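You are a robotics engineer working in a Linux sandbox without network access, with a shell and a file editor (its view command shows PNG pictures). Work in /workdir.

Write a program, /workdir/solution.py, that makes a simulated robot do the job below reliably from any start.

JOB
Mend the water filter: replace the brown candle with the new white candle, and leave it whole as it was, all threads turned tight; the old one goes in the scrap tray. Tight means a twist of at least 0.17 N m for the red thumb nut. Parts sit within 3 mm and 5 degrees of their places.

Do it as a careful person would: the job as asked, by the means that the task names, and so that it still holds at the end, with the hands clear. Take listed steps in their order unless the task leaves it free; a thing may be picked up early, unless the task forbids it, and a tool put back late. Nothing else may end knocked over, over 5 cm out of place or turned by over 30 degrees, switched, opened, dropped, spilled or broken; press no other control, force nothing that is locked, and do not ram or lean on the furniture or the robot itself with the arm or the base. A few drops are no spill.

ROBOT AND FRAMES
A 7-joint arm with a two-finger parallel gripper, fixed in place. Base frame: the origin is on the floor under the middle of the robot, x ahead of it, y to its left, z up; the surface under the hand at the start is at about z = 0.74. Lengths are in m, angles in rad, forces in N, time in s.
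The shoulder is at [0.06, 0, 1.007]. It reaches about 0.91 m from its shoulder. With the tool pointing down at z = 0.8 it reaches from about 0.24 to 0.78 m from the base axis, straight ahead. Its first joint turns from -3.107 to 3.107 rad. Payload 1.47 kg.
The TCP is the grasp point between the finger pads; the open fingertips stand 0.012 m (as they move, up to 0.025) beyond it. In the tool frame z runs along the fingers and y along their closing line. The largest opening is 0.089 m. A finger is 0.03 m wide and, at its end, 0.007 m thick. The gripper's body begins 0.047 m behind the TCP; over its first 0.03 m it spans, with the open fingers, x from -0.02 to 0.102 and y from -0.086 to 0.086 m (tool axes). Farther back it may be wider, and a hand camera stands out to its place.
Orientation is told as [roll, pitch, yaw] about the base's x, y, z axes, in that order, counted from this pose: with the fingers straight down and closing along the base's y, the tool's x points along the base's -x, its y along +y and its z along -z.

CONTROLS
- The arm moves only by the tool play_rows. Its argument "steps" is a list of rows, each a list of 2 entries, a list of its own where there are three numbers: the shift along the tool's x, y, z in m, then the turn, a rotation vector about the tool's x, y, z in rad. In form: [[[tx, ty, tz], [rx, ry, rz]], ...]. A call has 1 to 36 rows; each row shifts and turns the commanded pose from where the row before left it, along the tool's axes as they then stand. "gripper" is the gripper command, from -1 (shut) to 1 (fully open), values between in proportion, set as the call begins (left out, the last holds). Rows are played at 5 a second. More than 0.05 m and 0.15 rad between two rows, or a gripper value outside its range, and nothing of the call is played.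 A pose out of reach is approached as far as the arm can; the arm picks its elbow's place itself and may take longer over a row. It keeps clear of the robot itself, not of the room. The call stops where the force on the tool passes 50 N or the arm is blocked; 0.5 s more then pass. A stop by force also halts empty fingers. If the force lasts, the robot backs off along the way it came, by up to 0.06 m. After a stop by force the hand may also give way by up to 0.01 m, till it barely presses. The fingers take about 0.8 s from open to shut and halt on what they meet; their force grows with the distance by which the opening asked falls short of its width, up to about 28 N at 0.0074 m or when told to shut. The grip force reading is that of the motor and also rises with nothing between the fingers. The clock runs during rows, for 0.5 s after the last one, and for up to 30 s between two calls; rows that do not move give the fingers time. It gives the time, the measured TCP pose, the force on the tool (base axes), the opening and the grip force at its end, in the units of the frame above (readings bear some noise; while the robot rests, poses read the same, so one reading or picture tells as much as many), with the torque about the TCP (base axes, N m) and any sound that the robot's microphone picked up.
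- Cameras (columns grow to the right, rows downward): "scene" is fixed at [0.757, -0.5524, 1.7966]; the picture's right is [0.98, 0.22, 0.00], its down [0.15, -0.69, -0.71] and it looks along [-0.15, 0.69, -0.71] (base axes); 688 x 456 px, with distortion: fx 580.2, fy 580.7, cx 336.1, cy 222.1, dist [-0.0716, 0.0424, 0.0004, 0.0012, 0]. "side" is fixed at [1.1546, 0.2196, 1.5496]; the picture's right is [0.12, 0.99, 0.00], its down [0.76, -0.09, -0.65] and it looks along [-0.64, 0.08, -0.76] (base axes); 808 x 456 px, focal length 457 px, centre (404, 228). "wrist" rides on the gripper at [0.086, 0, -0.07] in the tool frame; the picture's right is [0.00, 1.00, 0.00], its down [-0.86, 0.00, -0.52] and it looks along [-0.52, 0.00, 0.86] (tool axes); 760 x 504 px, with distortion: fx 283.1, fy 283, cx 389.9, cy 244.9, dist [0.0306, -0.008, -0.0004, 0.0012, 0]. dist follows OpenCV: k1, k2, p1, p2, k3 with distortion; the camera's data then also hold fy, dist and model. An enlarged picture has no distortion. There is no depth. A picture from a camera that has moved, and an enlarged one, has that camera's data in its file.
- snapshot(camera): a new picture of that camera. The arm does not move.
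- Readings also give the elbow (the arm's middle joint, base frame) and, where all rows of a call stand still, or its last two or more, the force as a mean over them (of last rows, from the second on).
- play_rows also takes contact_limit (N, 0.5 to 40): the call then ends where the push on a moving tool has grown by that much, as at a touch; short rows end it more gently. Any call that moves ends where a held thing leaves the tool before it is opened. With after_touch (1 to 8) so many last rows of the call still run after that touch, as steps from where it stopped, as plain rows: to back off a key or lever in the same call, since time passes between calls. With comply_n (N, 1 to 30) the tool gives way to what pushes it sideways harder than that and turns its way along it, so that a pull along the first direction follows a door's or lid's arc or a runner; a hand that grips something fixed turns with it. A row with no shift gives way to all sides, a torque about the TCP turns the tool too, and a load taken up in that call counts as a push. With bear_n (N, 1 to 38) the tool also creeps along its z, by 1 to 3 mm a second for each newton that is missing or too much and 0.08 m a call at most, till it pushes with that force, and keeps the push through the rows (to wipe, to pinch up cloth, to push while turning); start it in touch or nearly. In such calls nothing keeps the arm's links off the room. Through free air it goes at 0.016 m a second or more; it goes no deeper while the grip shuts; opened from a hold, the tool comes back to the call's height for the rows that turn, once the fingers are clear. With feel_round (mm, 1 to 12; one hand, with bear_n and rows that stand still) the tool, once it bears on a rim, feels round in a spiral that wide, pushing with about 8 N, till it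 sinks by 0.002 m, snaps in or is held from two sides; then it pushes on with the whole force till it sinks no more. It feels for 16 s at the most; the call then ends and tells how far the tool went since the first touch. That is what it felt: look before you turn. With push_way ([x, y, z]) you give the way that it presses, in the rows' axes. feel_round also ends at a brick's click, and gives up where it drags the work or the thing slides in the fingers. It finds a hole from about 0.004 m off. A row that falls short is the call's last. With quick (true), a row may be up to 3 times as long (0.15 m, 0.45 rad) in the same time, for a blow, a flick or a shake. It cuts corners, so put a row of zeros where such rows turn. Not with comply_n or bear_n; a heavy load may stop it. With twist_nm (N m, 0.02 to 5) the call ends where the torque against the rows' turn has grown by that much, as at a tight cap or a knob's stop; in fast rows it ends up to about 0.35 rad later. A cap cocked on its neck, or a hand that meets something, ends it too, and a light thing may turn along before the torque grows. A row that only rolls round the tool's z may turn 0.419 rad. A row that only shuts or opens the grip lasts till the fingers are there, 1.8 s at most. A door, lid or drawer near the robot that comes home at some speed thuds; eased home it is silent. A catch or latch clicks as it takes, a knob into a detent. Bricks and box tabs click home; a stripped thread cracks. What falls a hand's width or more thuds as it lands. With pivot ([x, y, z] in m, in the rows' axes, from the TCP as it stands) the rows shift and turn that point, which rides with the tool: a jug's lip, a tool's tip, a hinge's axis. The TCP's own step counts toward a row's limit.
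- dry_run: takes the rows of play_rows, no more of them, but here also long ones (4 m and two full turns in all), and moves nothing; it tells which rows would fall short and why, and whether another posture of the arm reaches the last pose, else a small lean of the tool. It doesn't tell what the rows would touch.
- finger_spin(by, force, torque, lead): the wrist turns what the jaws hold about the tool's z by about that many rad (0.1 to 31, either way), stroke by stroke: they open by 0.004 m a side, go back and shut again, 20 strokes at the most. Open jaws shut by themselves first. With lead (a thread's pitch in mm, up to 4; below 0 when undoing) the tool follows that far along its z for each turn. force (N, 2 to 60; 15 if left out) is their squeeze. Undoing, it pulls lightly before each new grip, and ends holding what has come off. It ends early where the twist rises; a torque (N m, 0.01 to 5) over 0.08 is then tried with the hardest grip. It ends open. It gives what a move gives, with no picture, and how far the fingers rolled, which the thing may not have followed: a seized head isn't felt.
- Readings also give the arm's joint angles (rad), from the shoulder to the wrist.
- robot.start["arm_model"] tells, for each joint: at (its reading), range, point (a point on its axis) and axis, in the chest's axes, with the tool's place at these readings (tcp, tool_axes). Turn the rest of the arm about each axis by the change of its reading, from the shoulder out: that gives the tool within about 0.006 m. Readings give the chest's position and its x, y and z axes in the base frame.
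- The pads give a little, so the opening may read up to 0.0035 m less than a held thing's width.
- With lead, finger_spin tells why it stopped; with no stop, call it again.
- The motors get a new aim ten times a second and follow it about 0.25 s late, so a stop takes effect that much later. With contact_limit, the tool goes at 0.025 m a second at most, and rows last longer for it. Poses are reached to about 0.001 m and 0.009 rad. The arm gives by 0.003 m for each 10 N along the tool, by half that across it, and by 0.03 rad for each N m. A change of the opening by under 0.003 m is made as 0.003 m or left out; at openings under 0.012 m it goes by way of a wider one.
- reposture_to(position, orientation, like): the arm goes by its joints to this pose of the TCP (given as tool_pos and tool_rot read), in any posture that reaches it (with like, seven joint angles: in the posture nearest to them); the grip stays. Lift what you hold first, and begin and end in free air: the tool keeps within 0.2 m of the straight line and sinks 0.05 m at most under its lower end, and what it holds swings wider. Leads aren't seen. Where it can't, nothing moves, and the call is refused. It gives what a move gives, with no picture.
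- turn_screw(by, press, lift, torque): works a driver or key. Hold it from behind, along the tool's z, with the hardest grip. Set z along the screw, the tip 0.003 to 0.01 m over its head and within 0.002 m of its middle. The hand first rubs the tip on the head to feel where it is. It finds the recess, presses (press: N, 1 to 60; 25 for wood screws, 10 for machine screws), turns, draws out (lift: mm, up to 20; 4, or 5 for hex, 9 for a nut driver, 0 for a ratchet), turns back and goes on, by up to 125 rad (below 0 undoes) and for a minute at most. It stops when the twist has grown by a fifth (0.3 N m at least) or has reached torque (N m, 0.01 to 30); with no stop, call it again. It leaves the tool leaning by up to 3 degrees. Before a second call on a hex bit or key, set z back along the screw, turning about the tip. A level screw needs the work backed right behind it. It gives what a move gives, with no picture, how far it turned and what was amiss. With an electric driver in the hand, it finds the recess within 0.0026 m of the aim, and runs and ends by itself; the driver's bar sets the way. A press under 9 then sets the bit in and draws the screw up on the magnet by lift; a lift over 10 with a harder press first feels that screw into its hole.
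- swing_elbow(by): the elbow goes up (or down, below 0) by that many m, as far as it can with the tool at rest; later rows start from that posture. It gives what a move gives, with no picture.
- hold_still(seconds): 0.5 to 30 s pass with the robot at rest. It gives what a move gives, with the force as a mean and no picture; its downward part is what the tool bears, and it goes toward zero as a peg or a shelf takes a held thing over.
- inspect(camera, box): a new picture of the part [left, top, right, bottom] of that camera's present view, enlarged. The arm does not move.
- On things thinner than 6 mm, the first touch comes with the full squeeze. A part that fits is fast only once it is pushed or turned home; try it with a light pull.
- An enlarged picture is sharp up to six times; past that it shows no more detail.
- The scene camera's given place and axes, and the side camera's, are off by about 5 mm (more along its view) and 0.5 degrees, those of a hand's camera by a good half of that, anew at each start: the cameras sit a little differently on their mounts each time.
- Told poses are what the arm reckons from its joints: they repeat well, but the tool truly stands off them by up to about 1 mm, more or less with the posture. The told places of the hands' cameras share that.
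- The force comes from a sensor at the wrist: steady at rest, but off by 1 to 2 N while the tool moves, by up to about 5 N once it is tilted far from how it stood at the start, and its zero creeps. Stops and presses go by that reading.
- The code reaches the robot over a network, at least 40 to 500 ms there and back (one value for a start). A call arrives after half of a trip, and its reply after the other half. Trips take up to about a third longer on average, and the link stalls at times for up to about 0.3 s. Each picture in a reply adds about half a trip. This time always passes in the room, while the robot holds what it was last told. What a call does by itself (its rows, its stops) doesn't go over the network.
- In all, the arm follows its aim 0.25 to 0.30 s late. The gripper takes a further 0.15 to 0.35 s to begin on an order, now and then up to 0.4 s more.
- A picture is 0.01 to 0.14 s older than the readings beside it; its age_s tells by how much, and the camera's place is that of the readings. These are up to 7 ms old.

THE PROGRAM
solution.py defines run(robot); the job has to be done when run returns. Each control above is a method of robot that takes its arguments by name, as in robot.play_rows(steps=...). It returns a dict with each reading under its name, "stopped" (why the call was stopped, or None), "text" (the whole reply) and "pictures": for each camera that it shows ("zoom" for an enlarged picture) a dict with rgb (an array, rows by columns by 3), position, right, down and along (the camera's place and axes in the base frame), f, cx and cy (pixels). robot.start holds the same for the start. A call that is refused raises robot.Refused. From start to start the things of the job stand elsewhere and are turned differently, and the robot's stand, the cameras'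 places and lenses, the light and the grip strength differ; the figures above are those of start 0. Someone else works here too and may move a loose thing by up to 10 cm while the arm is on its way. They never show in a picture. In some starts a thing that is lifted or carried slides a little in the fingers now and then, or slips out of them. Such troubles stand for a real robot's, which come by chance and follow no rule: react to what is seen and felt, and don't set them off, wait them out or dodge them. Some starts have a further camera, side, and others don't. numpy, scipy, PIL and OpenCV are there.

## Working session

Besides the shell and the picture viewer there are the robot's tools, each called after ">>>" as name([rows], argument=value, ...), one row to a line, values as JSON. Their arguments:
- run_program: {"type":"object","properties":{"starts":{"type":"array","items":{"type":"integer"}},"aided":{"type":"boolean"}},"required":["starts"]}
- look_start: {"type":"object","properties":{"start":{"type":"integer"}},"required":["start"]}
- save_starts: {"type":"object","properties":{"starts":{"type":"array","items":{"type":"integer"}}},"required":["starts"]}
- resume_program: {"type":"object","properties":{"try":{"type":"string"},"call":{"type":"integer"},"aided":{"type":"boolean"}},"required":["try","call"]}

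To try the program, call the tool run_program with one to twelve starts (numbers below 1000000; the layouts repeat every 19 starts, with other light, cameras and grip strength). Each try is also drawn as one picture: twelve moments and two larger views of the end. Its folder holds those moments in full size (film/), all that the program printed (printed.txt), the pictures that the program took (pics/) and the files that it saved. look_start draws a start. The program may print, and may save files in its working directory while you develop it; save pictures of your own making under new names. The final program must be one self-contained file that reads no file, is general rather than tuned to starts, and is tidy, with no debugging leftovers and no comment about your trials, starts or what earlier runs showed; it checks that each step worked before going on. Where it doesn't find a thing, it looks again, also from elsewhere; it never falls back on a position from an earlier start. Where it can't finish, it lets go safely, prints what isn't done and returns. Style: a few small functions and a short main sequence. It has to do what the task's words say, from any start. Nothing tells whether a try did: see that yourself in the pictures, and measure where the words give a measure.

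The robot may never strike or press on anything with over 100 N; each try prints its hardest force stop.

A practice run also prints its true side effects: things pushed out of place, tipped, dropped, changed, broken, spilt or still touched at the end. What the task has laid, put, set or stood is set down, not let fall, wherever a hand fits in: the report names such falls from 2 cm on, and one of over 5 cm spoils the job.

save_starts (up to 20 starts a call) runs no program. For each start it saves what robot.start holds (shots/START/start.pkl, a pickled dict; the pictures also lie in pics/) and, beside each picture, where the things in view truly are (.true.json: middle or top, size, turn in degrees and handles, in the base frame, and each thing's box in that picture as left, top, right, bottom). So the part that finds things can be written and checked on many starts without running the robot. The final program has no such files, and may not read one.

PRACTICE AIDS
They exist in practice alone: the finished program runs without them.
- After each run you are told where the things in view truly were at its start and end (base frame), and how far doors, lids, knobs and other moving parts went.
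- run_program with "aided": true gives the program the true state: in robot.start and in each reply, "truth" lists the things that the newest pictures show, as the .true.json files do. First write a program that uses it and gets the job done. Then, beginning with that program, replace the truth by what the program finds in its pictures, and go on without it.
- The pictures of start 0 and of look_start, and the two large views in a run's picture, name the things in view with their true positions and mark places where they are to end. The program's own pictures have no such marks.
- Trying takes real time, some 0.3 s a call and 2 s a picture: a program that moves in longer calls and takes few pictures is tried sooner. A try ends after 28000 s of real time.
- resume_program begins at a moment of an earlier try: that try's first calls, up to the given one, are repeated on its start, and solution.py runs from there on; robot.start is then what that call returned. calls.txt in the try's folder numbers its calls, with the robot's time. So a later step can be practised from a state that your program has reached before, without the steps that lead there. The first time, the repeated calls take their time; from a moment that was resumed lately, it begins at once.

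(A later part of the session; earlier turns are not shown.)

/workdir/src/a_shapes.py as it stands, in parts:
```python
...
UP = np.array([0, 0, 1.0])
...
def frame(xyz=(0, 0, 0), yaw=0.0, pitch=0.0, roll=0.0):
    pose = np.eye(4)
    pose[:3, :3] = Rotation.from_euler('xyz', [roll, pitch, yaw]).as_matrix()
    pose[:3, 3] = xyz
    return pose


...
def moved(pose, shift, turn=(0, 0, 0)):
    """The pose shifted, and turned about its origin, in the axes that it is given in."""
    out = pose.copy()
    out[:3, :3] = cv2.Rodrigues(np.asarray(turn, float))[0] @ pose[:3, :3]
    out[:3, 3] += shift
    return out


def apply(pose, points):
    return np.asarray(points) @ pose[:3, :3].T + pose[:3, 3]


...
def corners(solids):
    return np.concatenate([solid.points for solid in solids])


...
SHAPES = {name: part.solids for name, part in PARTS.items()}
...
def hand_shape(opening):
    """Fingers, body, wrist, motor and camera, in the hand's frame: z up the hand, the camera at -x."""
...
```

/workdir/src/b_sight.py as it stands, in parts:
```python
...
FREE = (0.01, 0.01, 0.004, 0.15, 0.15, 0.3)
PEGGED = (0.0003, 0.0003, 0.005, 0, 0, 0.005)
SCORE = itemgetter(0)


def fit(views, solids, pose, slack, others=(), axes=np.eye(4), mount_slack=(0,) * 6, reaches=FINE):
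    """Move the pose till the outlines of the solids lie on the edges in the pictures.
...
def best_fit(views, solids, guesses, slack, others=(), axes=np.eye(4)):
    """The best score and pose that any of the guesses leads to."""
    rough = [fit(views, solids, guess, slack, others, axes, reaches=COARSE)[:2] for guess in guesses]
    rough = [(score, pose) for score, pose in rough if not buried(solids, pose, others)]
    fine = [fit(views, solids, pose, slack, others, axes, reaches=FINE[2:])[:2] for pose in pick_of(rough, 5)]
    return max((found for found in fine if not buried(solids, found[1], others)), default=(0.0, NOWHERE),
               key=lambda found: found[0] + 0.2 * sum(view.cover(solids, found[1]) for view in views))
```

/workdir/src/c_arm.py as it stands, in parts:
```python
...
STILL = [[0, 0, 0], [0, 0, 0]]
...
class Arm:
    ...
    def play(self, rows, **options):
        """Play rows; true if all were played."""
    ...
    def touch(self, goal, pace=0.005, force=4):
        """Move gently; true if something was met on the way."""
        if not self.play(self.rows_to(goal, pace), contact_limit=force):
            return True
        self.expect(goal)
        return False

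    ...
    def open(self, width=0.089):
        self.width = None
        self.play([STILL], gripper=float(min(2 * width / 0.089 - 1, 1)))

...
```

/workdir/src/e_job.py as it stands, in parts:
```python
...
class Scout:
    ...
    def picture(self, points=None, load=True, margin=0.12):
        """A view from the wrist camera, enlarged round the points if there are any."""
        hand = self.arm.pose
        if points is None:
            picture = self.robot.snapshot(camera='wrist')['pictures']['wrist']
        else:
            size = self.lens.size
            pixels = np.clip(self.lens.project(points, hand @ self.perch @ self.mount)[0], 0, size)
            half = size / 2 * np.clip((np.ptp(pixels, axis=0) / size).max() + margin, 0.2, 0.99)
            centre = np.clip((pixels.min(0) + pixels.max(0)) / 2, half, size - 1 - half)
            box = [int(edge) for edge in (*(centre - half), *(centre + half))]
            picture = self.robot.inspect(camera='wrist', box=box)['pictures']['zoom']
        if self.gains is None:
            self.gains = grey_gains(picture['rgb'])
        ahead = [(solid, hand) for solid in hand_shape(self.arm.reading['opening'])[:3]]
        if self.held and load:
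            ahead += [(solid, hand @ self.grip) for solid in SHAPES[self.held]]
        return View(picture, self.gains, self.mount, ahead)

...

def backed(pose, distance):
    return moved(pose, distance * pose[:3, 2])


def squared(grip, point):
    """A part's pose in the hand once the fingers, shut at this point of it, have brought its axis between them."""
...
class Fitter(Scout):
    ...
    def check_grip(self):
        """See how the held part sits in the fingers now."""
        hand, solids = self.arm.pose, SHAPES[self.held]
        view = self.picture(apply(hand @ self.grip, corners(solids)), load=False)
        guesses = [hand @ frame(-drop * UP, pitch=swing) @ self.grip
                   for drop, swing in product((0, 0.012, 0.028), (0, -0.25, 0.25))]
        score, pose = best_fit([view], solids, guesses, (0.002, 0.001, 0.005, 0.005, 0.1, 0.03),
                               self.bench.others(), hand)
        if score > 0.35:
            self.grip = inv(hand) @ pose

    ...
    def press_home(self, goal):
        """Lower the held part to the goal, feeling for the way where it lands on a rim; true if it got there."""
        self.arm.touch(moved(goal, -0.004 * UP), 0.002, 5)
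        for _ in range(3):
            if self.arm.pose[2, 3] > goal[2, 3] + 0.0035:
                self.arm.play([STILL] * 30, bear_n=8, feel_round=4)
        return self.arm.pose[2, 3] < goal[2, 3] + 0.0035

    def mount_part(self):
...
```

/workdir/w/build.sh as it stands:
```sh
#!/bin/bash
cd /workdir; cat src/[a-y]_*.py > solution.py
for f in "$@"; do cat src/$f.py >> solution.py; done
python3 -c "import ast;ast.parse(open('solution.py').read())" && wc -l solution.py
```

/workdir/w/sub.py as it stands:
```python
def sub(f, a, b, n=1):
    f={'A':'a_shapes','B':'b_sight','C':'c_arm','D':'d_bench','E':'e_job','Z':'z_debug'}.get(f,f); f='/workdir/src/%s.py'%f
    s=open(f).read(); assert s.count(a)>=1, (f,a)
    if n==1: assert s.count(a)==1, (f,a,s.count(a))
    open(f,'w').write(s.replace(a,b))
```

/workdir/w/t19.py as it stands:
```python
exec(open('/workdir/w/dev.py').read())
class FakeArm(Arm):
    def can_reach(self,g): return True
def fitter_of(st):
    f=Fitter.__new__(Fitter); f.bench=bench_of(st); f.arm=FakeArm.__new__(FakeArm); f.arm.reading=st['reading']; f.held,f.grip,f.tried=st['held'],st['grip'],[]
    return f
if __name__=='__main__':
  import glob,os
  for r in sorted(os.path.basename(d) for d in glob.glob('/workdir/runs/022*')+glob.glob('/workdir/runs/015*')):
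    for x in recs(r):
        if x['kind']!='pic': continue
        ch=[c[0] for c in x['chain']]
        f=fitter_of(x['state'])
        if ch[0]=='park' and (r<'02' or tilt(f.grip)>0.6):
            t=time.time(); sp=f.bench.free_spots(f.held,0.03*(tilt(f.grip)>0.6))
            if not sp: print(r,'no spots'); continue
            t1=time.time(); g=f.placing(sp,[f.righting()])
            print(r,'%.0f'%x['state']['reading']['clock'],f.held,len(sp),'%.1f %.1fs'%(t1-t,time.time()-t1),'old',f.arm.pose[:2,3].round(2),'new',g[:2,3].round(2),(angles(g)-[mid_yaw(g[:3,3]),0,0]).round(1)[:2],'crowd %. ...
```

```bash
cd /workdir; python3 - <<'EOF'
exec(open('w/sub.py').read())
sub('E', """        ahead = [(solid, hand) for solid in hand_shape(self.arm.reading['opening'])[:3]]
""", """        left, right, body = hand_shape(self.arm.reading['opening'])[:3]
        ahead = [(left, hand), (right, hand), (body, backed(hand, -0.005))]
""")
sub('E', '''def backed(pose, distance):
    return moved(pose, distance * pose[:3, 2])


''', '')
sub('A', '''def apply(pose, points):''', '''def backed(pose, distance):
    return moved(pose, distance * pose[:3, 2])


def apply(pose, points):''')
sub('E', """        \"\"\"See how the held part sits in the fingers now.\"\"\"
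        hand, solids = self.arm.pose, SHAPES[self.held]
        view = self.picture(apply(hand @ self.grip, corners(solids)), load=False)
        guesses = [hand @ frame(-drop * UP, pitch=swing) @ self.grip
                   for drop, swing in product((0, 0.012, 0.028), (0, -0.25, 0.25))]
        score, pose = best_fit([view], solids, guesses, (0.002, 0.001, 0.005, 0.005, 0.1, 0.03),
                               self.bench.others(), hand)
        if score > 0.35:
""", """        \"\"\"See how the held part sits in the fingers now: about as it did, or slid down or swung.\"\"\"
        hand, solids, others = self.arm.pose, SHAPES[self.held], self.bench.others()
        views = [self.picture(apply(hand @ self.grip, corners(solids)), load=False)]
        guesses = [hand @ frame(-drop * UP, pitch=swing) @ self.grip
                   for drop, swing in product((0, 0.012, 0.028), (0, -0.25, 0.25))]
        score, pose, _ = fit(views, solids, guesses[0], GRIPPED, others, hand)
        score, pose = max((score + 0.05, pose), best_fit(views, solids, guesses, GRIPPED, others, hand), key=SCORE)
        if score > 0.4:
""")
sub('B', "PEGGED = (0.0003, 0.0003, 0.005, 0, 0, 0.005)\n", "PEGGED = (0.0003, 0.0003, 0.005, 0, 0, 0.005)\nGRIPPED = (0.002, 0.001, 0.005, 0.005, 0.1, 0.03)\n")
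EOF
for d in runs/028_* ; do echo == $d; sed -n '/put_on white/,/screw/p' $d/log.txt | grep "mount_part\| \. \|release" | cut -c1-135 | sed 's/  */ /g; s/stopped in row/r/'; done | head -120
```

```text
== runs/028_start118
 529.9 mount_part (-0.0000 0.0000 -0.0752 y0.77 t0.00)
 541.8 . 16 5 [0.4673, 0.3009, 0.8628] j7 -1.669 F [-1.0, -0.7, -0.8] T -0.01 o 0.0357 27.7 r 8: the force on the tool 
 545.1 . 30 8 4 [0.4682, 0.3011, 0.8453] j7 -1.646 F [-1.0, -0.7, 0.0] T 0.0 o 0.0357 28.2 r 12: it sank and bears agai
 545.1 release (0.0004 -0.0001 -0.0753 y0.77 t0.01)
 588.2 mount_part (0.0001 -0.0000 -0.0895 y-0.00 t0.00)
 604.6 . 19 5 [0.468, 0.3006, 0.867] j7 -1.627 F [-0.9, -0.4, -0.2] T -0.02 o 0.0559 28.8 r 17: the force on the tool c
 612.7 . 30 8 4 [0.4685, 0.2997, 0.8597] j7 -1.639 F [-1.0, -0.8, 0.1] T -0.02 o 0.0559 28.4 r 30: it sank and bears ag
 612.7 release (-0.0035 -0.0006 -0.0902 y-0.00 t0.04)
 648.0 mount_part (-0.0002 0.0000 -0.0271 y1.28 t0.00)
 659.0 . 10 5 [0.4337, 0.3288, 0.9051] j7 -1.623 F [-0.3, -0.6, -0.1] T -0.02 o 0.0232 28.1 r 10: the force on the tool
 659.0 release (0.0009 -0.0003 -0.0275 y1.27 t0.00)
 704.1 mount_part (-0.0000 0.0000 -0.0262 y2.42 t0.00)
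 718.8 . 10 5 [0.5029, 0.2694, 0.9123] j7 -1.827 F [-0.2, -0.6, 0.1] T -0.02 o 0.0239 27.8 r 8: the force on the tool c
 722.0 . 30 8 4 [0.5034, 0.2686, 0.9043] j7 -1.82 F [0.1, -0.5, 0.1] T -0.03 o 0.0239 27.8 r 12: it sank and bears agai
 722.0 release (0.0008 -0.0007 -0.0264 y2.42 t0.00)
== runs/028_start119
 462.8 mount_part (0.0003 -0.0000 -0.0749 y0.55 t0.01)
 479.2 . 17 5 [0.5325, 0.3209, 0.8454] j7 -1.696 F [2.4, -1.0, 0.2] T 0.02 o 0.0355 27.5 r 17: the force on the tool ch
 479.2 release (0.0003 0.0001 -0.0759 y0.55 t0.01)
 512.3 mount_part (0.0001 0.0000 -0.0902 y0.00 t0.00)
 526.9 . 19 5 [0.5329, 0.3206, 0.8604] j7 -1.702 F [0.2, 0.0, 0.1] T 0.03 o 0.056 27.5 r 19: the force on the tool chan
 526.9 release (-0.0008 0.0003 -0.0898 y0.00 t0.01)
 560.7 mount_part (-0.0004 -0.0000 -0.0273 y2.44 t0.00)
 569.6 . 10 5 [0.4967, 0.3487, 0.913] j7 -1.665 F [0.3, -0.2, 0.2] T 0.02 o 0.024 27.5 r 8: the force on the tool chang
 573.8 . 30 8 4 [0.4964, 0.347, 0.9046] j7 -1.665 F [1.2, 0.1, 0.0] T 0.03 o 0.024 28.1 r 18: it sank and bears again, 
 573.8 release (0.0004 0.0002 -0.0273 y2.43 t0.00)
 603.0 mount_part (-0.0002 0.0000 -0.0268 y0.50 t0.00)
 611.8 release (0.0003 0.0005 -0.0268 y0.49 t0.00)
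== runs/028_start120
 502.7 mount_part (0.0012 -0.0000 -0.0754 y1.39 t0.00)
 518.1 . 17 5 [0.4708, -0.2441, 0.8455] j7 -2.238 F [-0.1, -0.5, 0.2] T -0.02 o 0.0355 27.2 r 17: the force on the tool
 518.1 release (0.0012 -0.0001 -0.0754 y1.39 t0.02)
 555.2 mount_part (0.0009 0.0000 -0.0886 y0.00 t0.00)
 572.6 . 19 5 [0.4705, -0.2435, 0.8661] j7 -2.154 F [-0.7, 0.4, 0.8] T 0.01 o 0.0559 27.8 r 17: the force on the tool c
 590.0 . 30 8 4 [0.4687, -0.2436, 0.8648] j7 -2.206 F [1.3, 0.8, 4.4] T 0.04 o 0.0559 27.8 
 600.3 . 30 8 4 [0.4682, -0.2434, 0.858] j7 -2.224 F [0.3, 0.0, 0.0] T 0.01 o 0.0559 27.5 r 30: it sank and bears again
 600.3 release (-0.0038 -0.0006 -0.0895 y0.00 t0.04)
 635.1 mount_part (0.0002 -0.0000 -0.0270 y2.09 t0.00)
 644.1 . 10 5 [0.4648, -0.1995, 0.9044] j7 -2.11 F [0.8, -0.6, 0.8] T 0.01 o 0.0233 27.8 r 10: the force on the tool ch
 644.1 release (0.0004 0.0002 -0.0267 y2.09 t0.00)
 677.6 mount_part (0.0008 0.0000 -0.0268 y2.97 t0.01)
 689.1 . 10 5 [0.4723, -0.2902, 0.9048] j7 -2.272 F [0.1, -0.3, 0.0] T 0.0 o 0.0233 28.1 r 10: the force on the tool ch
 689.1 release (-0.0003 0.0001 -0.0261 y2.97 t0.02)
== runs/028_start121
 428.3 mount_part (-0.0005 -0.0000 -0.0743 y0.99 t0.00)
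 441.8 . 17 5 [0.4403, 0.2765, 0.8445] j7 -1.333 F [-0.1, -0.2, 0.6] T 0.01 o 0.0355 28.0 r 17: the force on the tool c
 441.8 release (-0.0005 -0.0004 -0.0749 y0.98 t0.01)
 472.0 mount_part (-0.0004 -0.0000 -0.0897 y0.00 t0.00)
 484.2 . 19 5 [0.4399, 0.2764, 0.8656] j7 -1.326 F [0.8, -0.3, -0.6] T 0.01 o 0.056 27.8 r 17: the force on the tool ch
 501.8 . 30 8 4 [0.4381, 0.2771, 0.8595] j7 -1.328 F [4.0, 3.2, 0.3] T -0.59 o 0.056 27.1 
 501.8 release (-0.0027 -0.0003 -0.0906 y0.00 t0.02)
 534.0 mount_part (-0.0001 0.0000 -0.0272 y-1.70 t0.00)
 542.8 . 10 5 [0.4156, 0.3147, 0.9053] j7 -1.333 F [0.6, 0.2, 0.9] T 0.03 o 0.0232 27.4 r 10: the force on the tool cha
 542.8 release (-0.0000 -0.0002 -0.0279 y-1.70 t0.00)
 570.0 mount_part (0.0003 -0.0000 -0.0272 y-0.31 t0.00)
 577.2 . 10 5 [0.4622, 0.237, 0.9116] j7 -1.548 F [0.7, -0.3, -0.2] T 0.0 o 0.0232 27.9 r 8: the force on the tool chan
 594.8 . 30 8 4 [0.4626, 0.2335, 0.9038] j7 -1.497 F [2.9, 1.8, 5.9] T 0.02 o 0.0232 27.6 
 594.8 release (0.0015 -0.0001 -0.0271 y-0.31 t0.00)
== runs/028_start122
 459.6 mount_part (-0.0006 -0.0000 -0.0752 y0.62 t0.01)
 473.2 release (-0.0004 0.0006 -0.0757 y0.62 t0.02)
 505.4 mount_part (0.0007 -0.0000 -0.0888 y0.00 t0.00)
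 516.5 . 19 5 [0.5653, 0.2816, 0.8828] j7 -1.782 F [-0.4, -2.2, -1.5] T 0.08 o 0.0559 28.1 r 7: the force on the tool c
 523.8 . 30 8 4 [0.5647, 0.2806, 0.8586] j7 -1.768 F [0.4, -1.2, 0.1] T 0.03 o 0.0559 27.4 r 30: it sank and bears agai
 523.8 release (-0.0002 0.0004 -0.0881 y0.00 t0.01)
 556.6 mount_part (-0.0001 -0.0000 -0.0267 y0.29 t0.00)
 566.1 . 10 5 [0.5295, 0.3103, 0.9133] j7 -1.719 F [-0.1, -1.1, 0.2] T 0.01 o 0.0232 27.5 r 8: the force on the tool ch
 568.5 . 30 8 4 [0.5298, 0.3099, 0.9055] j7 -1.716 F [1.3, -1.0, 0.6] T 0.0 o 0.0232 27.7 r 9: it sank and bears again,
 568.5 release (0.0014 0.0006 -0.0277 y0.29 t0.01)
 598.5 mount_part (0.0001 -0.0000 -0.0271 y1.23 t0.00)
 606.7 . 10 5 [0.6009, 0.2526, 0.9135] j7 -1.855 F [-0.4, -0.4, 0.7] T 0.01 o 0.0236 27.8 r 7: the force on the tool ch
 624.5 . 30 8 4 [0.6003, 0.2456, 0.9051] j7 -1.801 F [4.4, -4.0, 4.7] T 0.0 o 0.0232 27.5 
 624.5 release (0.0006 0.0003 -0.0273 y1.22 t0.02)
== runs/028_start123
 456.5 mount_part (-0.0001 -0.0000 -0.0758 y0.42 t0.00)
 468.4 release (-0.0003 0.0001 -0.0760 y0.42 t0.01)
 499.8 mount_part (-0.0001 0.0000 -0.0883 y0.00 t0.00)
 511.7 . 20 5 [0.5418, 0.3332, 0.8651] j7 -1.698 F [2.5, 0.7, -1.2] T 0.11 o 0.0559 27.8 r 16: the force on the tool ch
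 529.3 . 30 8 4 [0.5429, 0.3321, 0.8573] j7 -1.641 F [0.3, -1.1, 6.7] T 0.05 o 0.0559 27.6 
 529.3 release (-0.0003 0.0004 -0.0879 y0.00 t0.00)
 553.8 . 11 4 [0.3751, 0.3963, 0.7645] j7 -0.806 F [0.2, -0.5, 0.6] T 0.0 o 0.0374 0.1 r 11: the force on the tool chan
 562.0 mount_part (0.0009 -0.0000 -0.0279 y0.19 t0.00)
 569.6 . 10 5 [0.5074, 0.3648, 0.913] j7 -1.609 F [0.2, -0.8, 1.0] T 0.0 o 0.0233 27.5 r 8: the force on the tool chang
 572.2 . 30 8 4 [0.508, 0.3642, 0.9056] j7 -1.602 F [0.7, -0.3, 1.3] T -0.03 o 0.0233 28.0 r 10: it sank and bears agai
 572.2 release (0.0013 0.0001 -0.0278 y0.19 t0.00)
 602.4 mount_part (-0.0004 -0.0000 -0.0270 y-0.67 t0.00)
 611.4 . 10 5 [0.5747, 0.3024, 0.9137] j7 -1.749 F [0.2, -0.1, 1.2] T -0.01 o 0.0233 27.9 r 7: the force on the tool ch
 614.4 . 30 8 4 [0.5763, 0.3002, 0.9048] j7 -1.745 F [0.7, 0.3, 1.3] T -0.01 o 0.0233 27.8 r 13: it sank and bears agai
 614.4 release (0.0004 -0.0001 -0.0270 y-0.66 t0.00)
== runs/028_start124
 458.4 mount_part (0.0005 0.0000 -0.0755 y-0.54 t0.00)
 472.5 . 17 5 [0.5416, 0.388, 0.8456] j7 -1.29 F [0.6, -0.8, -0.1] T -0.02 o 0.0357 27.8 r 17: the force on the tool ch
 472.5 release (0.0014 0.0001 -0.0757 y-0.56 t0.00)
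 520.8 . 16 [0.3974, 0.5798, 0.951] j7 -0.925 F [1.0, -0.3, 0.0] T -0.02 o 0.0101 2.4 r 11: the held thing left the too
 566.9 mount_part (-0.0001 -0.0000 -0.0893 y-0.01 t0.01)
 584.2 . 19 5 [0.5424, 0.3877, 0.8594] j7 -1.279 F [0.6, 0.1, 0.1] T 0.01 o 0.056 28.1 r 19: the force on the tool chan
 584.2 release (0.0007 -0.0001 -0.0883 y-0.01 t0.00)
 606.2 . 11 4 [0.4159, 0.4304, 0.7647] j7 -1.485 F [0.7, 0.1, 0.1] T -0.01 o 0.0371 0.1 r 11: the force on the tool cha
 614.2 mount_part (-0.0001 -0.0000 -0.0290 y-0.23 t0.00)
 623.1 . 10 5 [0.5203, 0.4259, 0.9137] j7 -1.199 F [0.3, -0.4, 0.2] T -0.02 o 0.0241 28.7 r 8: the force on the tool ch
 625.6 . 30 8 4 [0.5199, 0.4253, 0.9063] j7 -1.199 F [0.9, 0.0, 0.3] T -0.02 o 0.0241 28.5 r 10: it sank and bears agai
 625.6 release (0.0001 0.0002 -0.0277 y-0.22 t0.00)
 655.8 mount_part (-0.0007 0.0000 -0.0269 y-1.35 t0.00)
 664.8 . 10 5 [0.5661, 0.3453, 0.9055] j7 -1.353 F [0.7, 0.3, 0.2] T -0.03 o 0.0241 28.1 r 10: the force on the tool ch
 664.8 release (-0.0012 -0.0000 -0.0260 y-1.34 t0.01)
== runs/028_start125
 480.9 mount_part (-0.0003 -0.0000 -0.0750 y0.59 t0.00)
 495.6 . 17 5 [0.4648, 0.2768, 0.8451] j7 -1.761 F [0.9, -0.3, 0.2] T -0.02 o 0.0356 27.6 r 17: the force on the tool c
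 495.6 release (-0.0000 -0.0004 -0.0754 y0.57 t0.01)
 529.3 mount_part (0.0004 0.0000 -0.0889 y0.00 t0.00)
 543.2 . 19 5 [0.4641, 0.2775, 0.8649] j7 -1.775 F [1.0, -0.5, 0.2] T -0.01 o 0.056 27.5 r 17: the force on the tool ch
 561.3 . 30 8 4 [0.4638, 0.2771, 0.859] j7 -1.756 F [-1.7, -6.3, 4.9] T -0.37 o 0.056 27.4 
 561.3 release (-0.0023 -0.0001 -0.0897 y0.01 t0.03)
 598.0 mount_part (0.0005 0.0000 -0.0273 y-0.84 t0.00)
 610.6 . 10 5 [0.4284, 0.304, 0.912] j7 -1.749 F [1.0, -0.3, -0.1] T -0.01 o 0.024 28.1 r 7: the force on the tool chan
 628.3 . 30 8 4 [0.4228, 0.3044, 0.9043] j7 -1.73 F [-5.1, -0.2, 10.2] T -0.04 o 0.0236 27.7 
 628.3 release (0.0004 -0.0002 -0.0274 y-0.84 t0.01)
 659.1 mount_part (0.0004 -0.0000 -0.0268 y-1.22 t0.01)
 670.3 . 10 5 [0.4941, 0.247, 0.905] j7 -1.871 F [1.8, -0.6, 0.7] T -0.02 o 0.0232 27.3 r 10: the force on the tool cha
```

```bash
cd /workdir; python3 - <<'EOF'
exec(open('w/sub.py').read())
sub('E', """        self.arm.touch(moved(goal, -0.004 * UP), 0.002, 5)
        for _ in range(3):
            if self.arm.pose[2, 3] > goal[2, 3] + 0.0035:
                self.arm.play([STILL] * 30, bear_n=8, feel_round=4)
        return self.arm.pose[2, 3] < goal[2, 3] + 0.0035
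""", """        touch = partial(self.arm.touch, moved(goal, -0.004 * UP), 0.002, 5)
        press = partial(self.arm.play, [STILL] * 12, bear_n=8)
        feel = partial(self.arm.play, [STILL] * 30, bear_n=8, feel_round=4)
        for effort in (touch, press, feel, feel, feel):
            effort()
            if self.arm.pose[2, 3] < goal[2, 3] + 0.0035:
                return True
        return False
""")
EOF
w/build.sh z_debug
```

```text
1426 solution.py
```

>>> run_program(starts=[128,129,130,131,132,133,134,135,136])

```text
start 128: the program ran to its end; ended at 1008 s after 573 calls; force stops 0; side effects: none; picture: runs/030_start128/film.png
truly, at the start (base frame, m): filter base middle [0.675, 0.259, 0.814], turned -57.0 degrees; white candle middle [0.553, 0.415, 0.78], turned -60.0 degrees; filter housing middle [0.682, 0.263, 0.821], turned -57.0 degrees; red thumb nut middle [0.656, 0.302, 0.88], turned -57.0 degrees; red thumb nut middle [0.707, 0.225, 0.88], turned -57.0 degrees; brown candle middle [0.682, 0.263, 0.81], turned -57.0 degrees; scrap tray top [0.821, 0.159, 0.744], turned -31.0 degrees; milk powder sachet middle [0.593, 0.192, 0.748], turned -57.0 degrees
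truly, at the end (base frame, m): filter base middle [0.675, 0.259, 0.814], turned -57.0 degrees; white candle middle [0.682, 0.263, 0.81], turned -120.0 degrees; filter housing middle [0.681, 0.264, 0.821], turned -57.0 degrees; red thumb nut middle [0.656, 0.302, 0.88], turned 146.0 degrees; red thumb nut middle [0.707, 0.225, 0.88], turned 98.0 degrees; brown candle middle [0.833, 0.161, 0.784], turned -177.0 degrees; scrap tray top [0.821, 0.159, 0.744], turned -31.0 degrees; milk powder sachet middle [0.592, 0.192, 0.748], turned -57.0 degrees; scrap tray middle [0.821, 0.159, 0.751], turned -31.0 degrees
truly, parts that move: locking tab turns from 0 (shut) to 90 (open) degrees: -0 at the start, -0 to -0 on the way, -0 at the end; locking tongue turns from 0 (shut) to 60 (open) degrees: -6 at the start, -6 to -6 on the way, -6 at the end; lamp shade turns from -50 (shut) to 40 (open) degrees: 0 at the start, 0 to 0 on the way, 0 at the end; lamp gooseneck turns from -70 (shut) to 70 (open) degrees: -0 at the start, -0 to -0 on the way, -0 at the end; cardboard box lid turns from 0 (shut) to 180 (open) degrees: 179.5 at the start, 179.5 to 179.5 on the way, 179.5 at the end; lamp neck turns from -35 (shut) to 30 (open) degrees: 0.2 at the start, 0.2 to 0.2 on the way, 0.2 at the end; tuck flap turns from 0 (shut) to 90 (open) degrees: 3 at the start, 3 to 3 on the way, 3 at the end
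1008 The filter is mended.

start 129: the program ran to its end; ended at 733 s after 382 calls; force stops 0; side effects: wf bowl is still touched; picture: runs/030_start129/film.png
truly, at the start (base frame, m): filter base middle [0.528, 0.283, 0.814], turned -70.0 degrees; white candle middle [0.404, 0.42, 0.78], turned -17.0 degrees; filter housing middle [0.535, 0.286, 0.821], turned -70.0 degrees; red thumb nut middle [0.519, 0.329, 0.88], turned -70.0 degrees; red thumb nut middle [0.551, 0.242, 0.88], turned -70.0 degrees; brown candle middle [0.535, 0.286, 0.81], turned -70.0 degrees; scrap tray top [0.651, 0.133, 0.744], turned -55.0 degrees; milk powder sachet middle [0.432, 0.237, 0.748], turned -70.0 degrees
truly, at the end (base frame, m): filter base middle [0.527, 0.283, 0.814], turned -70.0 degrees; white candle middle [0.535, 0.286, 0.81], turned -62.0 degrees; filter housing middle [0.073, 0.178, 0.074], turned 79.0 degrees; red thumb nut middle [0.412, 0.323, 0.747], turned 158.0 degrees; red thumb nut middle [0.495, 0.425, 0.747], turned 126.0 degrees; brown candle middle [0.653, 0.134, 0.784], turned -69.0 degrees; scrap tray top [0.651, 0.133, 0.744], turned -55.0 degrees; water filter leaflet middle [0.508, 0.589, 0.883], turned -47.0 degrees; milk powder sachet middle [0.432, 0.237, 0.748], turned -70.0 degrees; lamp shade middle [0.292, 0.807, 0.979], turned to 0.0 degrees (shut -50.0, open 40.0); can of kidney beans middle [0.796, 0.459, 0.908], turned 65.0 degrees; locking tongue middle [0.79, 0.575, 1.017], turned to -6.0 degrees (shut 0.0, open 60.0); locking tab middle [0.799, 0.567, 1.001], turned to -0.0 degrees (shut 0.0, open 90.0); scrap tray middle [0.651, 0.133, 0.751], turned -55.0 degrees
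truly, parts that move: locking tongue turns from 0 (shut) to 60 (open) degrees: -6 at the start, -6 to -6 on the way, -6 at the end; locking tab turns from 0 (shut) to 90 (open) degrees: -0 at the start, -0 to -0 on the way, -0 at the end; cardboard box lid turns from 0 (shut) to 180 (open) degrees: 179.5 at the start, 179.5 to 179.5 on the way, 179.5 at the end; tuck flap turns from 0 (shut) to 90 (open) degrees: 3 at the start, 3 to 3 on the way, 3 at the end; lamp shade turns from -50 (shut) to 40 (open) degrees: 0 at the start, 0 to 0 on the way, 0 at the end; lamp gooseneck turns from -70 (shut) to 70 (open) degrees: -0 at the start, -0 to -0 on the way, -0 at the end; lamp neck turns from -35 (shut) to 30 (open) degrees: 0.2 at the start, 0.2 to 0.2 on the way, 0.2 at the end; lamp button slides from 0 (shut) to 3 (open) mm: -0 at the start, -0 to -0 on the way, -0 at the end
535 The housing: it slipped in the fingers. Trying again.
729 Stopped: the housing is nowhere to be seen. Not done: put on the housing, put on the left nut, put on the right nut, run down the left nut, run down the right nut, tighten the left nut, tighten the right nut, tighten the left nut, tighten the right nut, check the filter.

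start 130: the program ran to its end; ended at 925 s after 609 calls; force stops 0; side effects: none; picture: runs/030_start130/film.png
truly, at the start (base frame, m): filter base middle [0.579, 0.288, 0.814], turned -46.0 degrees; white candle middle [0.5, 0.397, 0.78], turned -18.0 degrees; filter housing middle [0.584, 0.293, 0.821], turned -46.0 degrees; red thumb nut middle [0.552, 0.327, 0.88], turned -46.0 degrees; red thumb nut middle [0.616, 0.26, 0.88], turned -46.0 degrees; brown candle middle [0.584, 0.293, 0.81], turned -46.0 degrees; scrap tray top [0.713, 0.191, 0.744], turned 145.0 degrees; lamp shade middle [0.327, 0.771, 0.979], turned to 0.0 degrees (shut -50.0, open 40.0); lamp gooseneck middle [0.265, 0.806, 0.967], turned to -0.0 degrees (shut -70.0, open 70.0); water filter leaflet middle [0.55, 0.553, 0.883], turned -45.0 degrees; lamp neck middle [0.217, 0.836, 0.913], turned to 0.2 degrees (shut -35.0, open 30.0)
truly, at the end (base frame, m): filter base middle [0.578, 0.287, 0.814], turned -47.0 degrees; white candle middle [0.583, 0.292, 0.81], turned -49.0 degrees; filter housing middle [0.584, 0.293, 0.821], turned -48.0 degrees; red thumb nut middle [0.553, 0.326, 0.88], turned 133.0 degrees; red thumb nut middle [0.615, 0.258, 0.88], turned 48.0 degrees; brown candle middle [0.714, 0.191, 0.784], turned -16.0 degrees; scrap tray top [0.713, 0.191, 0.744], turned 145.0 degrees; milk powder sachet middle [0.513, 0.173, 0.748], turned -57.0 degrees; scrap tray middle [0.713, 0.191, 0.751], turned 145.0 degrees; water filter leaflet middle [0.55, 0.553, 0.883], turned -45.0 degrees; can of kidney beans middle [0.831, 0.423, 0.908], turned 65.0 degrees
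truly, parts that move: lamp shade turns from -50 (shut) to 40 (open) degrees: 0 at the start, 0 to 0 on the way, 0 at the end; lamp gooseneck turns from -70 (shut) to 70 (open) degrees: -0 at the start, -0 to -0 on the way, -0 at the end; lamp neck turns from -35 (shut) to 30 (open) degrees: 0.2 at the start, 0.2 to 0.2 on the way, 0.2 at the end; locking tongue turns from 0 (shut) to 60 (open) degrees: -6 at the start, -6 to -6 on the way, -6 at the end; locking tab turns from 0 (shut) to 90 (open) degrees: -0 at the start, -0 to -0 on the way, -0 at the end; cardboard box lid turns from 0 (shut) to 180 (open) degrees: 179.5 at the start, 179.5 to 179.5 on the way, 179.5 at the end; tuck flap turns from 0 (shut) to 90 (open) degrees: 3 at the start, 3 to 3 on the way, 3 at the end; lamp button slides from 0 (shut) to 3 (open) mm: -0 at the start, -0 to -0 on the way, -0 at the end
467 The housing: it is no longer where it was. Trying again.
925 The filter is mended.

start 131: the program ran to its end; ended at 1088 s after 584 calls; force stops 0; side effects: none; picture: runs/030_start131/film.png
truly, at the start (base frame, m): filter base middle [0.59, 0.209, 0.814], turned -47.0 degrees; white candle middle [0.46, 0.294, 0.78], turned -55.0 degrees; filter housing middle [0.595, 0.215, 0.821], turned -47.0 degrees; red thumb nut middle [0.564, 0.248, 0.88], turned -47.0 degrees; red thumb nut middle [0.627, 0.181, 0.88], turned -47.0 degrees; brown candle middle [0.595, 0.215, 0.81], turned -47.0 degrees; scrap tray top [0.771, 0.102, 0.744], turned -29.0 degrees; lamp shade middle [0.327, 0.701, 0.979], turned to 0.0 degrees (shut -50.0, open 40.0); lamp gooseneck middle [0.265, 0.735, 0.967], turned to -0.0 degrees (shut -70.0, open 70.0); water filter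 leaflet middle [0.55, 0.482, 0.883], turned -45.0 degrees; lamp neck middle [0.217, 0.765, 0.913], turned to 0.2 degrees (shut -35.0, open 30.0)
truly, at the end (base frame, m): filter base middle [0.59, 0.209, 0.814], turned -47.0 degrees; white candle middle [0.595, 0.215, 0.81], turned -57.0 degrees; filter housing middle [0.595, 0.214, 0.821], turned -48.0 degrees; red thumb nut middle [0.564, 0.248, 0.88], turned 144.0 degrees; red thumb nut middle [0.626, 0.181, 0.88], turned 144.0 degrees; brown candle middle [0.761, 0.099, 0.784], turned -47.0 degrees; scrap tray top [0.771, 0.102, 0.744], turned -29.0 degrees; milk powder sachet middle [0.513, 0.103, 0.748], turned -57.0 degrees; water filter leaflet middle [0.55, 0.482, 0.883], turned -45.0 degrees; can of kidney beans middle [0.831, 0.352, 0.908], turned 65.0 degrees; scrap tray middle [0.771, 0.102, 0.751], turned -29.0 degrees
truly, parts that move: lamp shade turns from -50 (shut) to 40 (open) degrees: 0 at the start, 0 to 0 on the way, 0 at the end; lamp gooseneck turns from -70 (shut) to 70 (open) degrees: -0 at the start, -0 to -0 on the way, -0 at the end; lamp neck turns from -35 (shut) to 30 (open) degrees: 0.2 at the start, 0.2 to 0.2 on the way, 0.2 at the end; locking tongue turns from 0 (shut) to 60 (open) degrees: -6 at the start, -6 to -6 on the way, -6 at the end; locking tab turns from 0 (shut) to 90 (open) degrees: -0 at the start, -0 to -0 on the way, -0 at the end; cardboard box lid turns from 0 (shut) to 180 (open) degrees: 179.5 at the start, 179.5 to 179.5 on the way, 179.5 at the end; tuck flap turns from 0 (shut) to 90 (open) degrees: 3 at the start, 3 to 3 on the way, 3 at the end
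1088 The filter is mended.

start 132: the program ran to its end; ended at 977 s after 566 calls; force stops 0; side effects: none; picture: runs/030_start132/film.png
truly, at the start (base frame, m): filter base middle [0.588, 0.297, 0.814], turned -35.0 degrees; white candle middle [0.506, 0.43, 0.78], turned -36.0 degrees; filter housing middle [0.592, 0.303, 0.821], turned -35.0 degrees; red thumb nut middle [0.554, 0.33, 0.88], turned -35.0 degrees; red thumb nut middle [0.63, 0.277, 0.88], turned -35.0 degrees; brown candle middle [0.592, 0.303, 0.81], turned -35.0 degrees; scrap tray top [0.803, 0.18, 0.744], turned -32.0 degrees; milk powder sachet middle [0.535, 0.205, 0.748], turned -36.0 degrees
truly, at the end (base frame, m): filter base middle [0.587, 0.296, 0.814], turned -36.0 degrees; white candle middle [0.591, 0.302, 0.81], turned -65.0 degrees; filter housing middle [0.591, 0.301, 0.821], turned -36.0 degrees; red thumb nut middle [0.554, 0.329, 0.88], turned 96.0 degrees; red thumb nut middle [0.629, 0.275, 0.88], turned 158.0 degrees; brown candle middle [0.8, 0.179, 0.784], turned -155.0 degrees; scrap tray top [0.803, 0.18, 0.744], turned -32.0 degrees; milk powder sachet middle [0.534, 0.204, 0.748], turned -35.0 degrees; water filter leaflet middle [0.565, 0.571, 0.883], turned -45.0 degrees; scrap tray middle [0.803, 0.18, 0.751], turned -32.0 degrees
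truly, parts that move: locking tongue turns from 0 (shut) to 60 (open) degrees: -6 at the start, -6 to -6 on the way, -6 at the end; locking tab turns from 0 (shut) to 90 (open) degrees: -0 at the start, -0 to -0 on the way, -0 at the end; cardboard box lid turns from 0 (shut) to 180 (open) degrees: 179.5 at the start, 179.5 to 179.5 on the way, 179.5 at the end; tuck flap turns from 0 (shut) to 90 (open) degrees: 3 at the start, 3 to 3 on the way, 3 at the end; lamp shade turns from -50 (shut) to 40 (open) degrees: 0 at the start, 0 to 0 on the way, 0 at the end; lamp gooseneck turns from -70 (shut) to 70 (open) degrees: -0 at the start, -0 to -0 on the way, -0 at the end; lamp button slides from 0 (shut) to 3 (open) mm: -0 at the start, -0 to -0 on the way, -0 at the end
977 The filter is mended.

start 133: the program ran to its end; ended at 957 s after 581 calls; force stops 0; side effects: none; picture: runs/030_start133/film.png
truly, at the start (base frame, m): filter base middle [0.61, 0.288, 0.814], turned -49.0 degrees; white candle middle [0.502, 0.402, 0.78], turned -48.0 degrees; filter housing middle [0.616, 0.293, 0.821], turned -49.0 degrees; red thumb nut middle [0.586, 0.328, 0.88], turned -49.0 degrees; red thumb nut middle [0.646, 0.258, 0.88], turned -49.0 degrees; brown candle middle [0.616, 0.293, 0.81], turned -49.0 degrees; scrap tray top [0.789, 0.212, 0.744], turned -29.0 degrees
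truly, at the end (base frame, m): filter base middle [0.61, 0.288, 0.814], turned -49.0 degrees; white candle middle [0.616, 0.294, 0.81], turned -93.0 degrees; filter housing middle [0.616, 0.294, 0.821], turned -50.0 degrees; red thumb nut middle [0.586, 0.328, 0.88], turned -98.0 degrees; red thumb nut middle [0.646, 0.259, 0.88], turned 44.0 degrees; brown candle middle [0.784, 0.215, 0.784], turned -139.0 degrees; scrap tray top [0.789, 0.212, 0.744], turned -29.0 degrees; milk powder sachet middle [0.536, 0.212, 0.748], turned -50.0 degrees; scrap tray middle [0.789, 0.212, 0.751], turned -29.0 degrees; water filter leaflet middle [0.569, 0.584, 0.883], turned -44.0 degrees
truly, parts that move: locking tongue turns from 0 (shut) to 60 (open) degrees: -6 at the start, -6 to -6 on the way, -6 at the end; locking tab turns from 0 (shut) to 90 (open) degrees: -0 at the start, -0 to -0 on the way, -0 at the end; cardboard box lid turns from 0 (shut) to 180 (open) degrees: 179.5 at the start, 179.5 to 179.5 on the way, 179.5 at the end; tuck flap turns from 0 (shut) to 90 (open) degrees: 3 at the start, 3 to 3 on the way, 3 at the end; lamp shade turns from -50 (shut) to 40 (open) degrees: 0 at the start, 0 to 0 on the way, 0 at the end; lamp gooseneck turns from -70 (shut) to 70 (open) degrees: -0 at the start, -0 to -0 on the way, -0 at the end; lamp neck turns from -35 (shut) to 30 (open) degrees: 0.2 at the start, 0.2 to 0.2 on the way, 0.2 at the end
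957 The filter is mended.

start 134: the program ran to its end; ended at 1069 s after 566 calls; force stops 0; side effects: none; picture: runs/030_start134/film.png
truly, at the start (base frame, m): filter base middle [0.566, 0.185, 0.814], turned -42.0 degrees; white candle middle [0.488, 0.342, 0.78], turned -69.0 degrees; filter housing middle [0.572, 0.191, 0.821], turned -42.0 degrees; red thumb nut middle [0.537, 0.222, 0.88], turned -42.0 degrees; red thumb nut middle [0.606, 0.16, 0.88], turned -42.0 degrees; brown candle middle [0.572, 0.191, 0.81], turned -42.0 degrees; scrap tray top [0.748, 0.057, 0.744], turned -22.0 degrees; water filter leaflet middle [0.549, 0.519, 0.883], turned -42.0 degrees; lamp shade middle [0.362, 0.736, 0.979], turned to 0.0 degrees (shut -50.0, open 40.0)
truly, at the end (base frame, m): filter base middle [0.565, 0.183, 0.814], turned -43.0 degrees; white candle middle [0.57, 0.189, 0.81], turned -100.0 degrees; filter housing middle [0.569, 0.189, 0.821], turned -43.0 degrees; red thumb nut middle [0.536, 0.22, 0.88], turned -92.0 degrees; red thumb nut middle [0.604, 0.158, 0.88], turned -101.0 degrees; brown candle middle [0.748, 0.057, 0.784], turned -41.0 degrees; scrap tray top [0.748, 0.057, 0.744], turned -22.0 degrees; milk powder sachet middle [0.502, 0.098, 0.748], turned -41.0 degrees; scrap tray middle [0.748, 0.057, 0.751], turned -22.0 degrees
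truly, parts that move: lamp shade turns from -50 (shut) to 40 (open) degrees: 0 at the start, 0 to 0 on the way, 0 at the end; locking tongue turns from 0 (shut) to 60 (open) degrees: -6 at the start, -6 to -6 on the way, -6 at the end; locking tab turns from 0 (shut) to 90 (open) degrees: -0 at the start, -0 to -0 on the way, -0 at the end; cardboard box lid turns from 0 (shut) to 180 (open) degrees: 179.5 at the start, 179.5 to 179.5 on the way, 179.5 at the end; tuck flap turns from 0 (shut) to 90 (open) degrees: 3 at the start, 3 to 3 on the way, 3 at the end; lamp button slides from 0 (shut) to 3 (open) mm: -0 at the start, -0 to -0 on the way, -0 at the end
1069 The filter is mended.

start 135: the program ran to its end; ended at 990 s after 576 calls; force stops 0; side effects: none; picture: runs/030_start135/film.png
truly, at the start (base frame, m): filter base middle [0.615, 0.326, 0.814], turned -45.0 degrees; white candle middle [0.477, 0.384, 0.78], turned -47.0 degrees; filter housing middle [0.621, 0.331, 0.821], turned -45.0 degrees; red thumb nut middle [0.588, 0.364, 0.88], turned -45.0 degrees; red thumb nut middle [0.653, 0.299, 0.88], turned -45.0 degrees; brown candle middle [0.621, 0.331, 0.81], turned -45.0 degrees; scrap tray top [0.727, 0.224, 0.744], turned -44.0 degrees; milk powder sachet middle [0.513, 0.244, 0.748], turned -57.0 degrees
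truly, at the end (base frame, m): filter base middle [0.615, 0.325, 0.814], turned -45.0 degrees; white candle middle [0.62, 0.331, 0.81], turned -33.0 degrees; filter housing middle [0.62, 0.33, 0.821], turned -46.0 degrees; red thumb nut middle [0.588, 0.363, 0.88], turned -130.0 degrees; red thumb nut middle [0.653, 0.298, 0.88], turned -150.0 degrees; brown candle middle [0.727, 0.225, 0.784], turned -15.0 degrees; scrap tray top [0.727, 0.224, 0.744], turned -44.0 degrees; milk powder sachet middle [0.513, 0.244, 0.748], turned -57.0 degrees; scrap tray middle [0.727, 0.224, 0.751], turned -44.0 degrees; can of kidney beans middle [0.831, 0.494, 0.908], turned 65.0 degrees; water filter leaflet middle [0.55, 0.624, 0.883], turned -45.0 degrees
truly, parts that move: locking tongue turns from 0 (shut) to 60 (open) degrees: -6 at the start, -6 to -6 on the way, -6 at the end; locking tab turns from 0 (shut) to 90 (open) degrees: -0 at the start, -0 to -0 on the way, -0 at the end; cardboard box lid turns from 0 (shut) to 180 (open) degrees: 179.5 at the start, 179.5 to 179.5 on the way, 179.5 at the end; tuck flap turns from 0 (shut) to 90 (open) degrees: 3 at the start, 3 to 3 on the way, 3 at the end; lamp shade turns from -50 (shut) to 40 (open) degrees: 0 at the start, 0 to 0 on the way, 0 at the end
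989 The filter is mended.

start 136: the program ran to its end; ended at 979 s after 580 calls; force stops 0; side effects: none; picture: runs/030_start136/film.png
truly, at the start (base frame, m): filter base middle [0.575, 0.162, 0.814], turned -45.0 degrees; white candle middle [0.469, 0.345, 0.78], turned -18.0 degrees; filter housing middle [0.581, 0.167, 0.821], turned -45.0 degrees; red thumb nut middle [0.549, 0.2, 0.88], turned -45.0 degrees; red thumb nut middle [0.613, 0.134, 0.88], turned -45.0 degrees; brown candle middle [0.581, 0.167, 0.81], turned -45.0 degrees; scrap tray top [0.742, 0.034, 0.744], turned -44.0 degrees; milk powder sachet middle [0.507, 0.08, 0.748], turned -46.0 degrees; water filter leaflet middle [0.517, 0.479, 0.883], turned -47.0 degrees
truly, at the end (base frame, m): filter base middle [0.575, 0.162, 0.814], turned -45.0 degrees; white candle middle [0.58, 0.167, 0.81], turned 27.0 degrees; filter housing middle [0.581, 0.167, 0.821], turned -46.0 degrees; red thumb nut middle [0.548, 0.2, 0.88], turned 148.0 degrees; red thumb nut middle [0.613, 0.134, 0.88], turned 100.0 degrees; brown candle middle [0.742, 0.034, 0.784], turned -45.0 degrees; scrap tray top [0.742, 0.034, 0.744], turned -44.0 degrees; milk powder sachet middle [0.507, 0.08, 0.748], turned -45.0 degrees; scrap tray middle [0.742, 0.034, 0.751], turned -44.0 degrees
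truly, parts that move: locking tongue turns from 0 (shut) to 60 (open) degrees: -6 at the start, -6 to -6 on the way, -6 at the end; locking tab turns from 0 (shut) to 90 (open) degrees: -0 at the start, -0 to -0 on the way, -0 at the end; cardboard box lid turns from 0 (shut) to 180 (open) degrees: 179.5 at the start, 179.5 to 179.5 on the way, 179.5 at the end; tuck flap turns from 0 (shut) to 90 (open) degrees: 3 at the start, 3 to 3 on the way, 3 at the end; lamp shade turns from -50 (shut) to 40 (open) degrees: 0 at the start, 0 to 0 on the way, 0 at the end; lamp button slides from 0 (shut) to 3 (open) mm: -0 at the start, -0 to -0 on the way, -0 at the end
597 The right nut: it is no longer where it was. Trying again.
979 The filter is mended.
```

```bash
cd /workdir; grep -n "choose\|take_off\|set_aside\|put_on\|throw_out\|PRINT\|release\| \. " runs/030_start129/log.txt | grep -v " \. 1[34] \| \. 6 5" | cut -c1-170 | sed 's/  */ /g' | tail -32; cat w/t25.py
```

```text
147: 140.3 take_off left nut 
161: 239.2 choose 996 0.5s crowd 0.006 [0.412 0.324 0.767] [ 0.09 -0. 0. ] span 0.024
164: 242.7 choose 336 0.2s crowd 0.005 [0.411 0.324 0.768] [ 0.09 -0.02 -0. ] span 0.024
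165: 254.6 . 6 3 [0.4117, 0.323, 0.7678] j7 -2.204 F [-0.1, 0.0, 0.4] T 0.0 o 0.0242 27.6 stopped in row 6: the force on the tool changed by
166: 254.6 release (0.0003 0.0003 -0.0281 y-1.30 t0.02)
169: 263.6 take_off right nut 
183: 360.9 choose 1008 0.6s crowd 0.006 [0.496 0.424 0.768] [-0.6 -0.01 -0. ] span 0.024
186: 365.0 choose 168 0.1s crowd 0.006 [0.496 0.424 0.768] [-0.6 -0.01 0. ] span 0.024
187: 379.1 . 6 3 [0.4962, 0.4244, 0.767] j7 -1.468 F [0.3, -0.6, 0.7] T -0.01 o 0.0238 27.9 stopped in row 6: the force on the tool changed by
188: 379.1 release (-0.0008 0.0002 -0.0278 y-1.14 t0.01)
191: 386.5 set_aside housing 
195: 388.4 choose 6 0.0s crowd 0.049 [0.534 0.286 0.859] [-1.21 0. 0. ] span 0.056
198: 406.0 choose 636 0.4s crowd 0.000 [0.308 0.452 0.83 ] [-1.21 0. 0. ] span 0.056
201: 409.4 choose 516 0.3s crowd 0.000 [0.308 0.452 0.829] [-1.21 -0. 0. ] span 0.056
202: 420.2 . 7 3 [0.3082, 0.4521, 0.8298] j7 -0.627 F [-0.1, -0.7, 0.6] T -0.01 o 0.0562 27.2 stopped in row 7: the force on the tool changed by
203: 420.2 release (0.0000 -0.0003 -0.0892 y-0.01 t0.00)
206: 425.1 throw_out brown candle 
210: 427.6 choose 72 0.1s crowd 0.000 [0.534 0.286 0.846] [-1.22 0. 0. ] span 0.036
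216: 448.6 choose 192 0.1s crowd 0.000 [0.651 0.135 0.82 ] [-1.23 -0.01 0. ] span 0.036
217: 460.1 . 7 3 [0.6516, 0.1346, 0.8198] j7 -1.513 F [0.5, -0.1, 0.2] T -0.02 o 0.0355 27.5 stopped in row 7: the force on the tool changed by
218: 460.1 release (0.0001 -0.0004 -0.0759 y-0.01 t0.01)
222: 465.0 put_on white candle 
225: 468.4 choose 72 0.0s crowd 0.000 [0.404 0.42 0.815] [-0.44 0. 0. ] span 0.036
231: 504.2 . 17 5 [0.5345, 0.2859, 0.8448] j7 -1.204 F [0.3, -1.1, 0.5] T -0.01 o 0.0351 28.2 stopped in row 17: the force on the tool changed b
232: 504.2 release (0.0004 -0.0004 -0.0743 y0.56 t0.01)
236: 508.9 set_aside left nut 
239: 511.0 set_aside right nut 
242: 512.4 put_on housing 
245: 514.3 choose 6 0.0s crowd 0.000 [0.308 0.452 0.83 ] [-1.21 0. 0. ] span 0.056
248: 535.4 . 11 [0.4223, 0.3656, 0.9999] j7 -1.075 F [0.0, -0.9, 0.0] T -0.01 o 0.0008 0.0 stopped in row 6: the held thing left the tool; th
249: 535.4 PRINT The housing: it slipped in the fingers. Trying again.
300: 729.2 PRINT Stopped: the housing is nowhere to be seen. Not done: put on the housing, put on the left nut, put on the right nut, run down the left nut, run down the
exec(open('/workdir/w/t19.py').read().split("if __name__")[0])
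import os
ims=[]
for r in sorted(os.path.basename(d) for d in glob.glob('/workdir/runs/%s*'%sys.argv[1]))[:10]:
    S=[x for x in recs(r) if x['kind']=='step' and x['step'][0]=='throw_out']
    if not S: continue
    b=bench_of(S[0]['state']); im=ground_img(b)
    im=np.array([(0,0,0),(170,170,170),(200,150,60),(40,60,140)],np.uint8)[b.ground]; h=b.heights()-TABLE
    im[h>0.001]=(220,140,140); im[h>0.05]=(220,40,40); im[abs(OUT-0.32)<0.002]=255; im[abs(OUT-0.62)<0.002]=255
    im=im[170:410,40:270][::-1]; ims.append(np.ascontiguousarray(im))
    br=b.brink(); print(r,{n:round(float(under(br,b.poses[n][:3,3])[0]),2) for n in PARTS})
ims+=[np.zeros_like(ims[0])]*(-len(ims)%5)
Image.fromarray(np.vstack([np.hstack(ims[k:k+5]) for k in range(0,len(ims),5)])).save('w/m.png')
```

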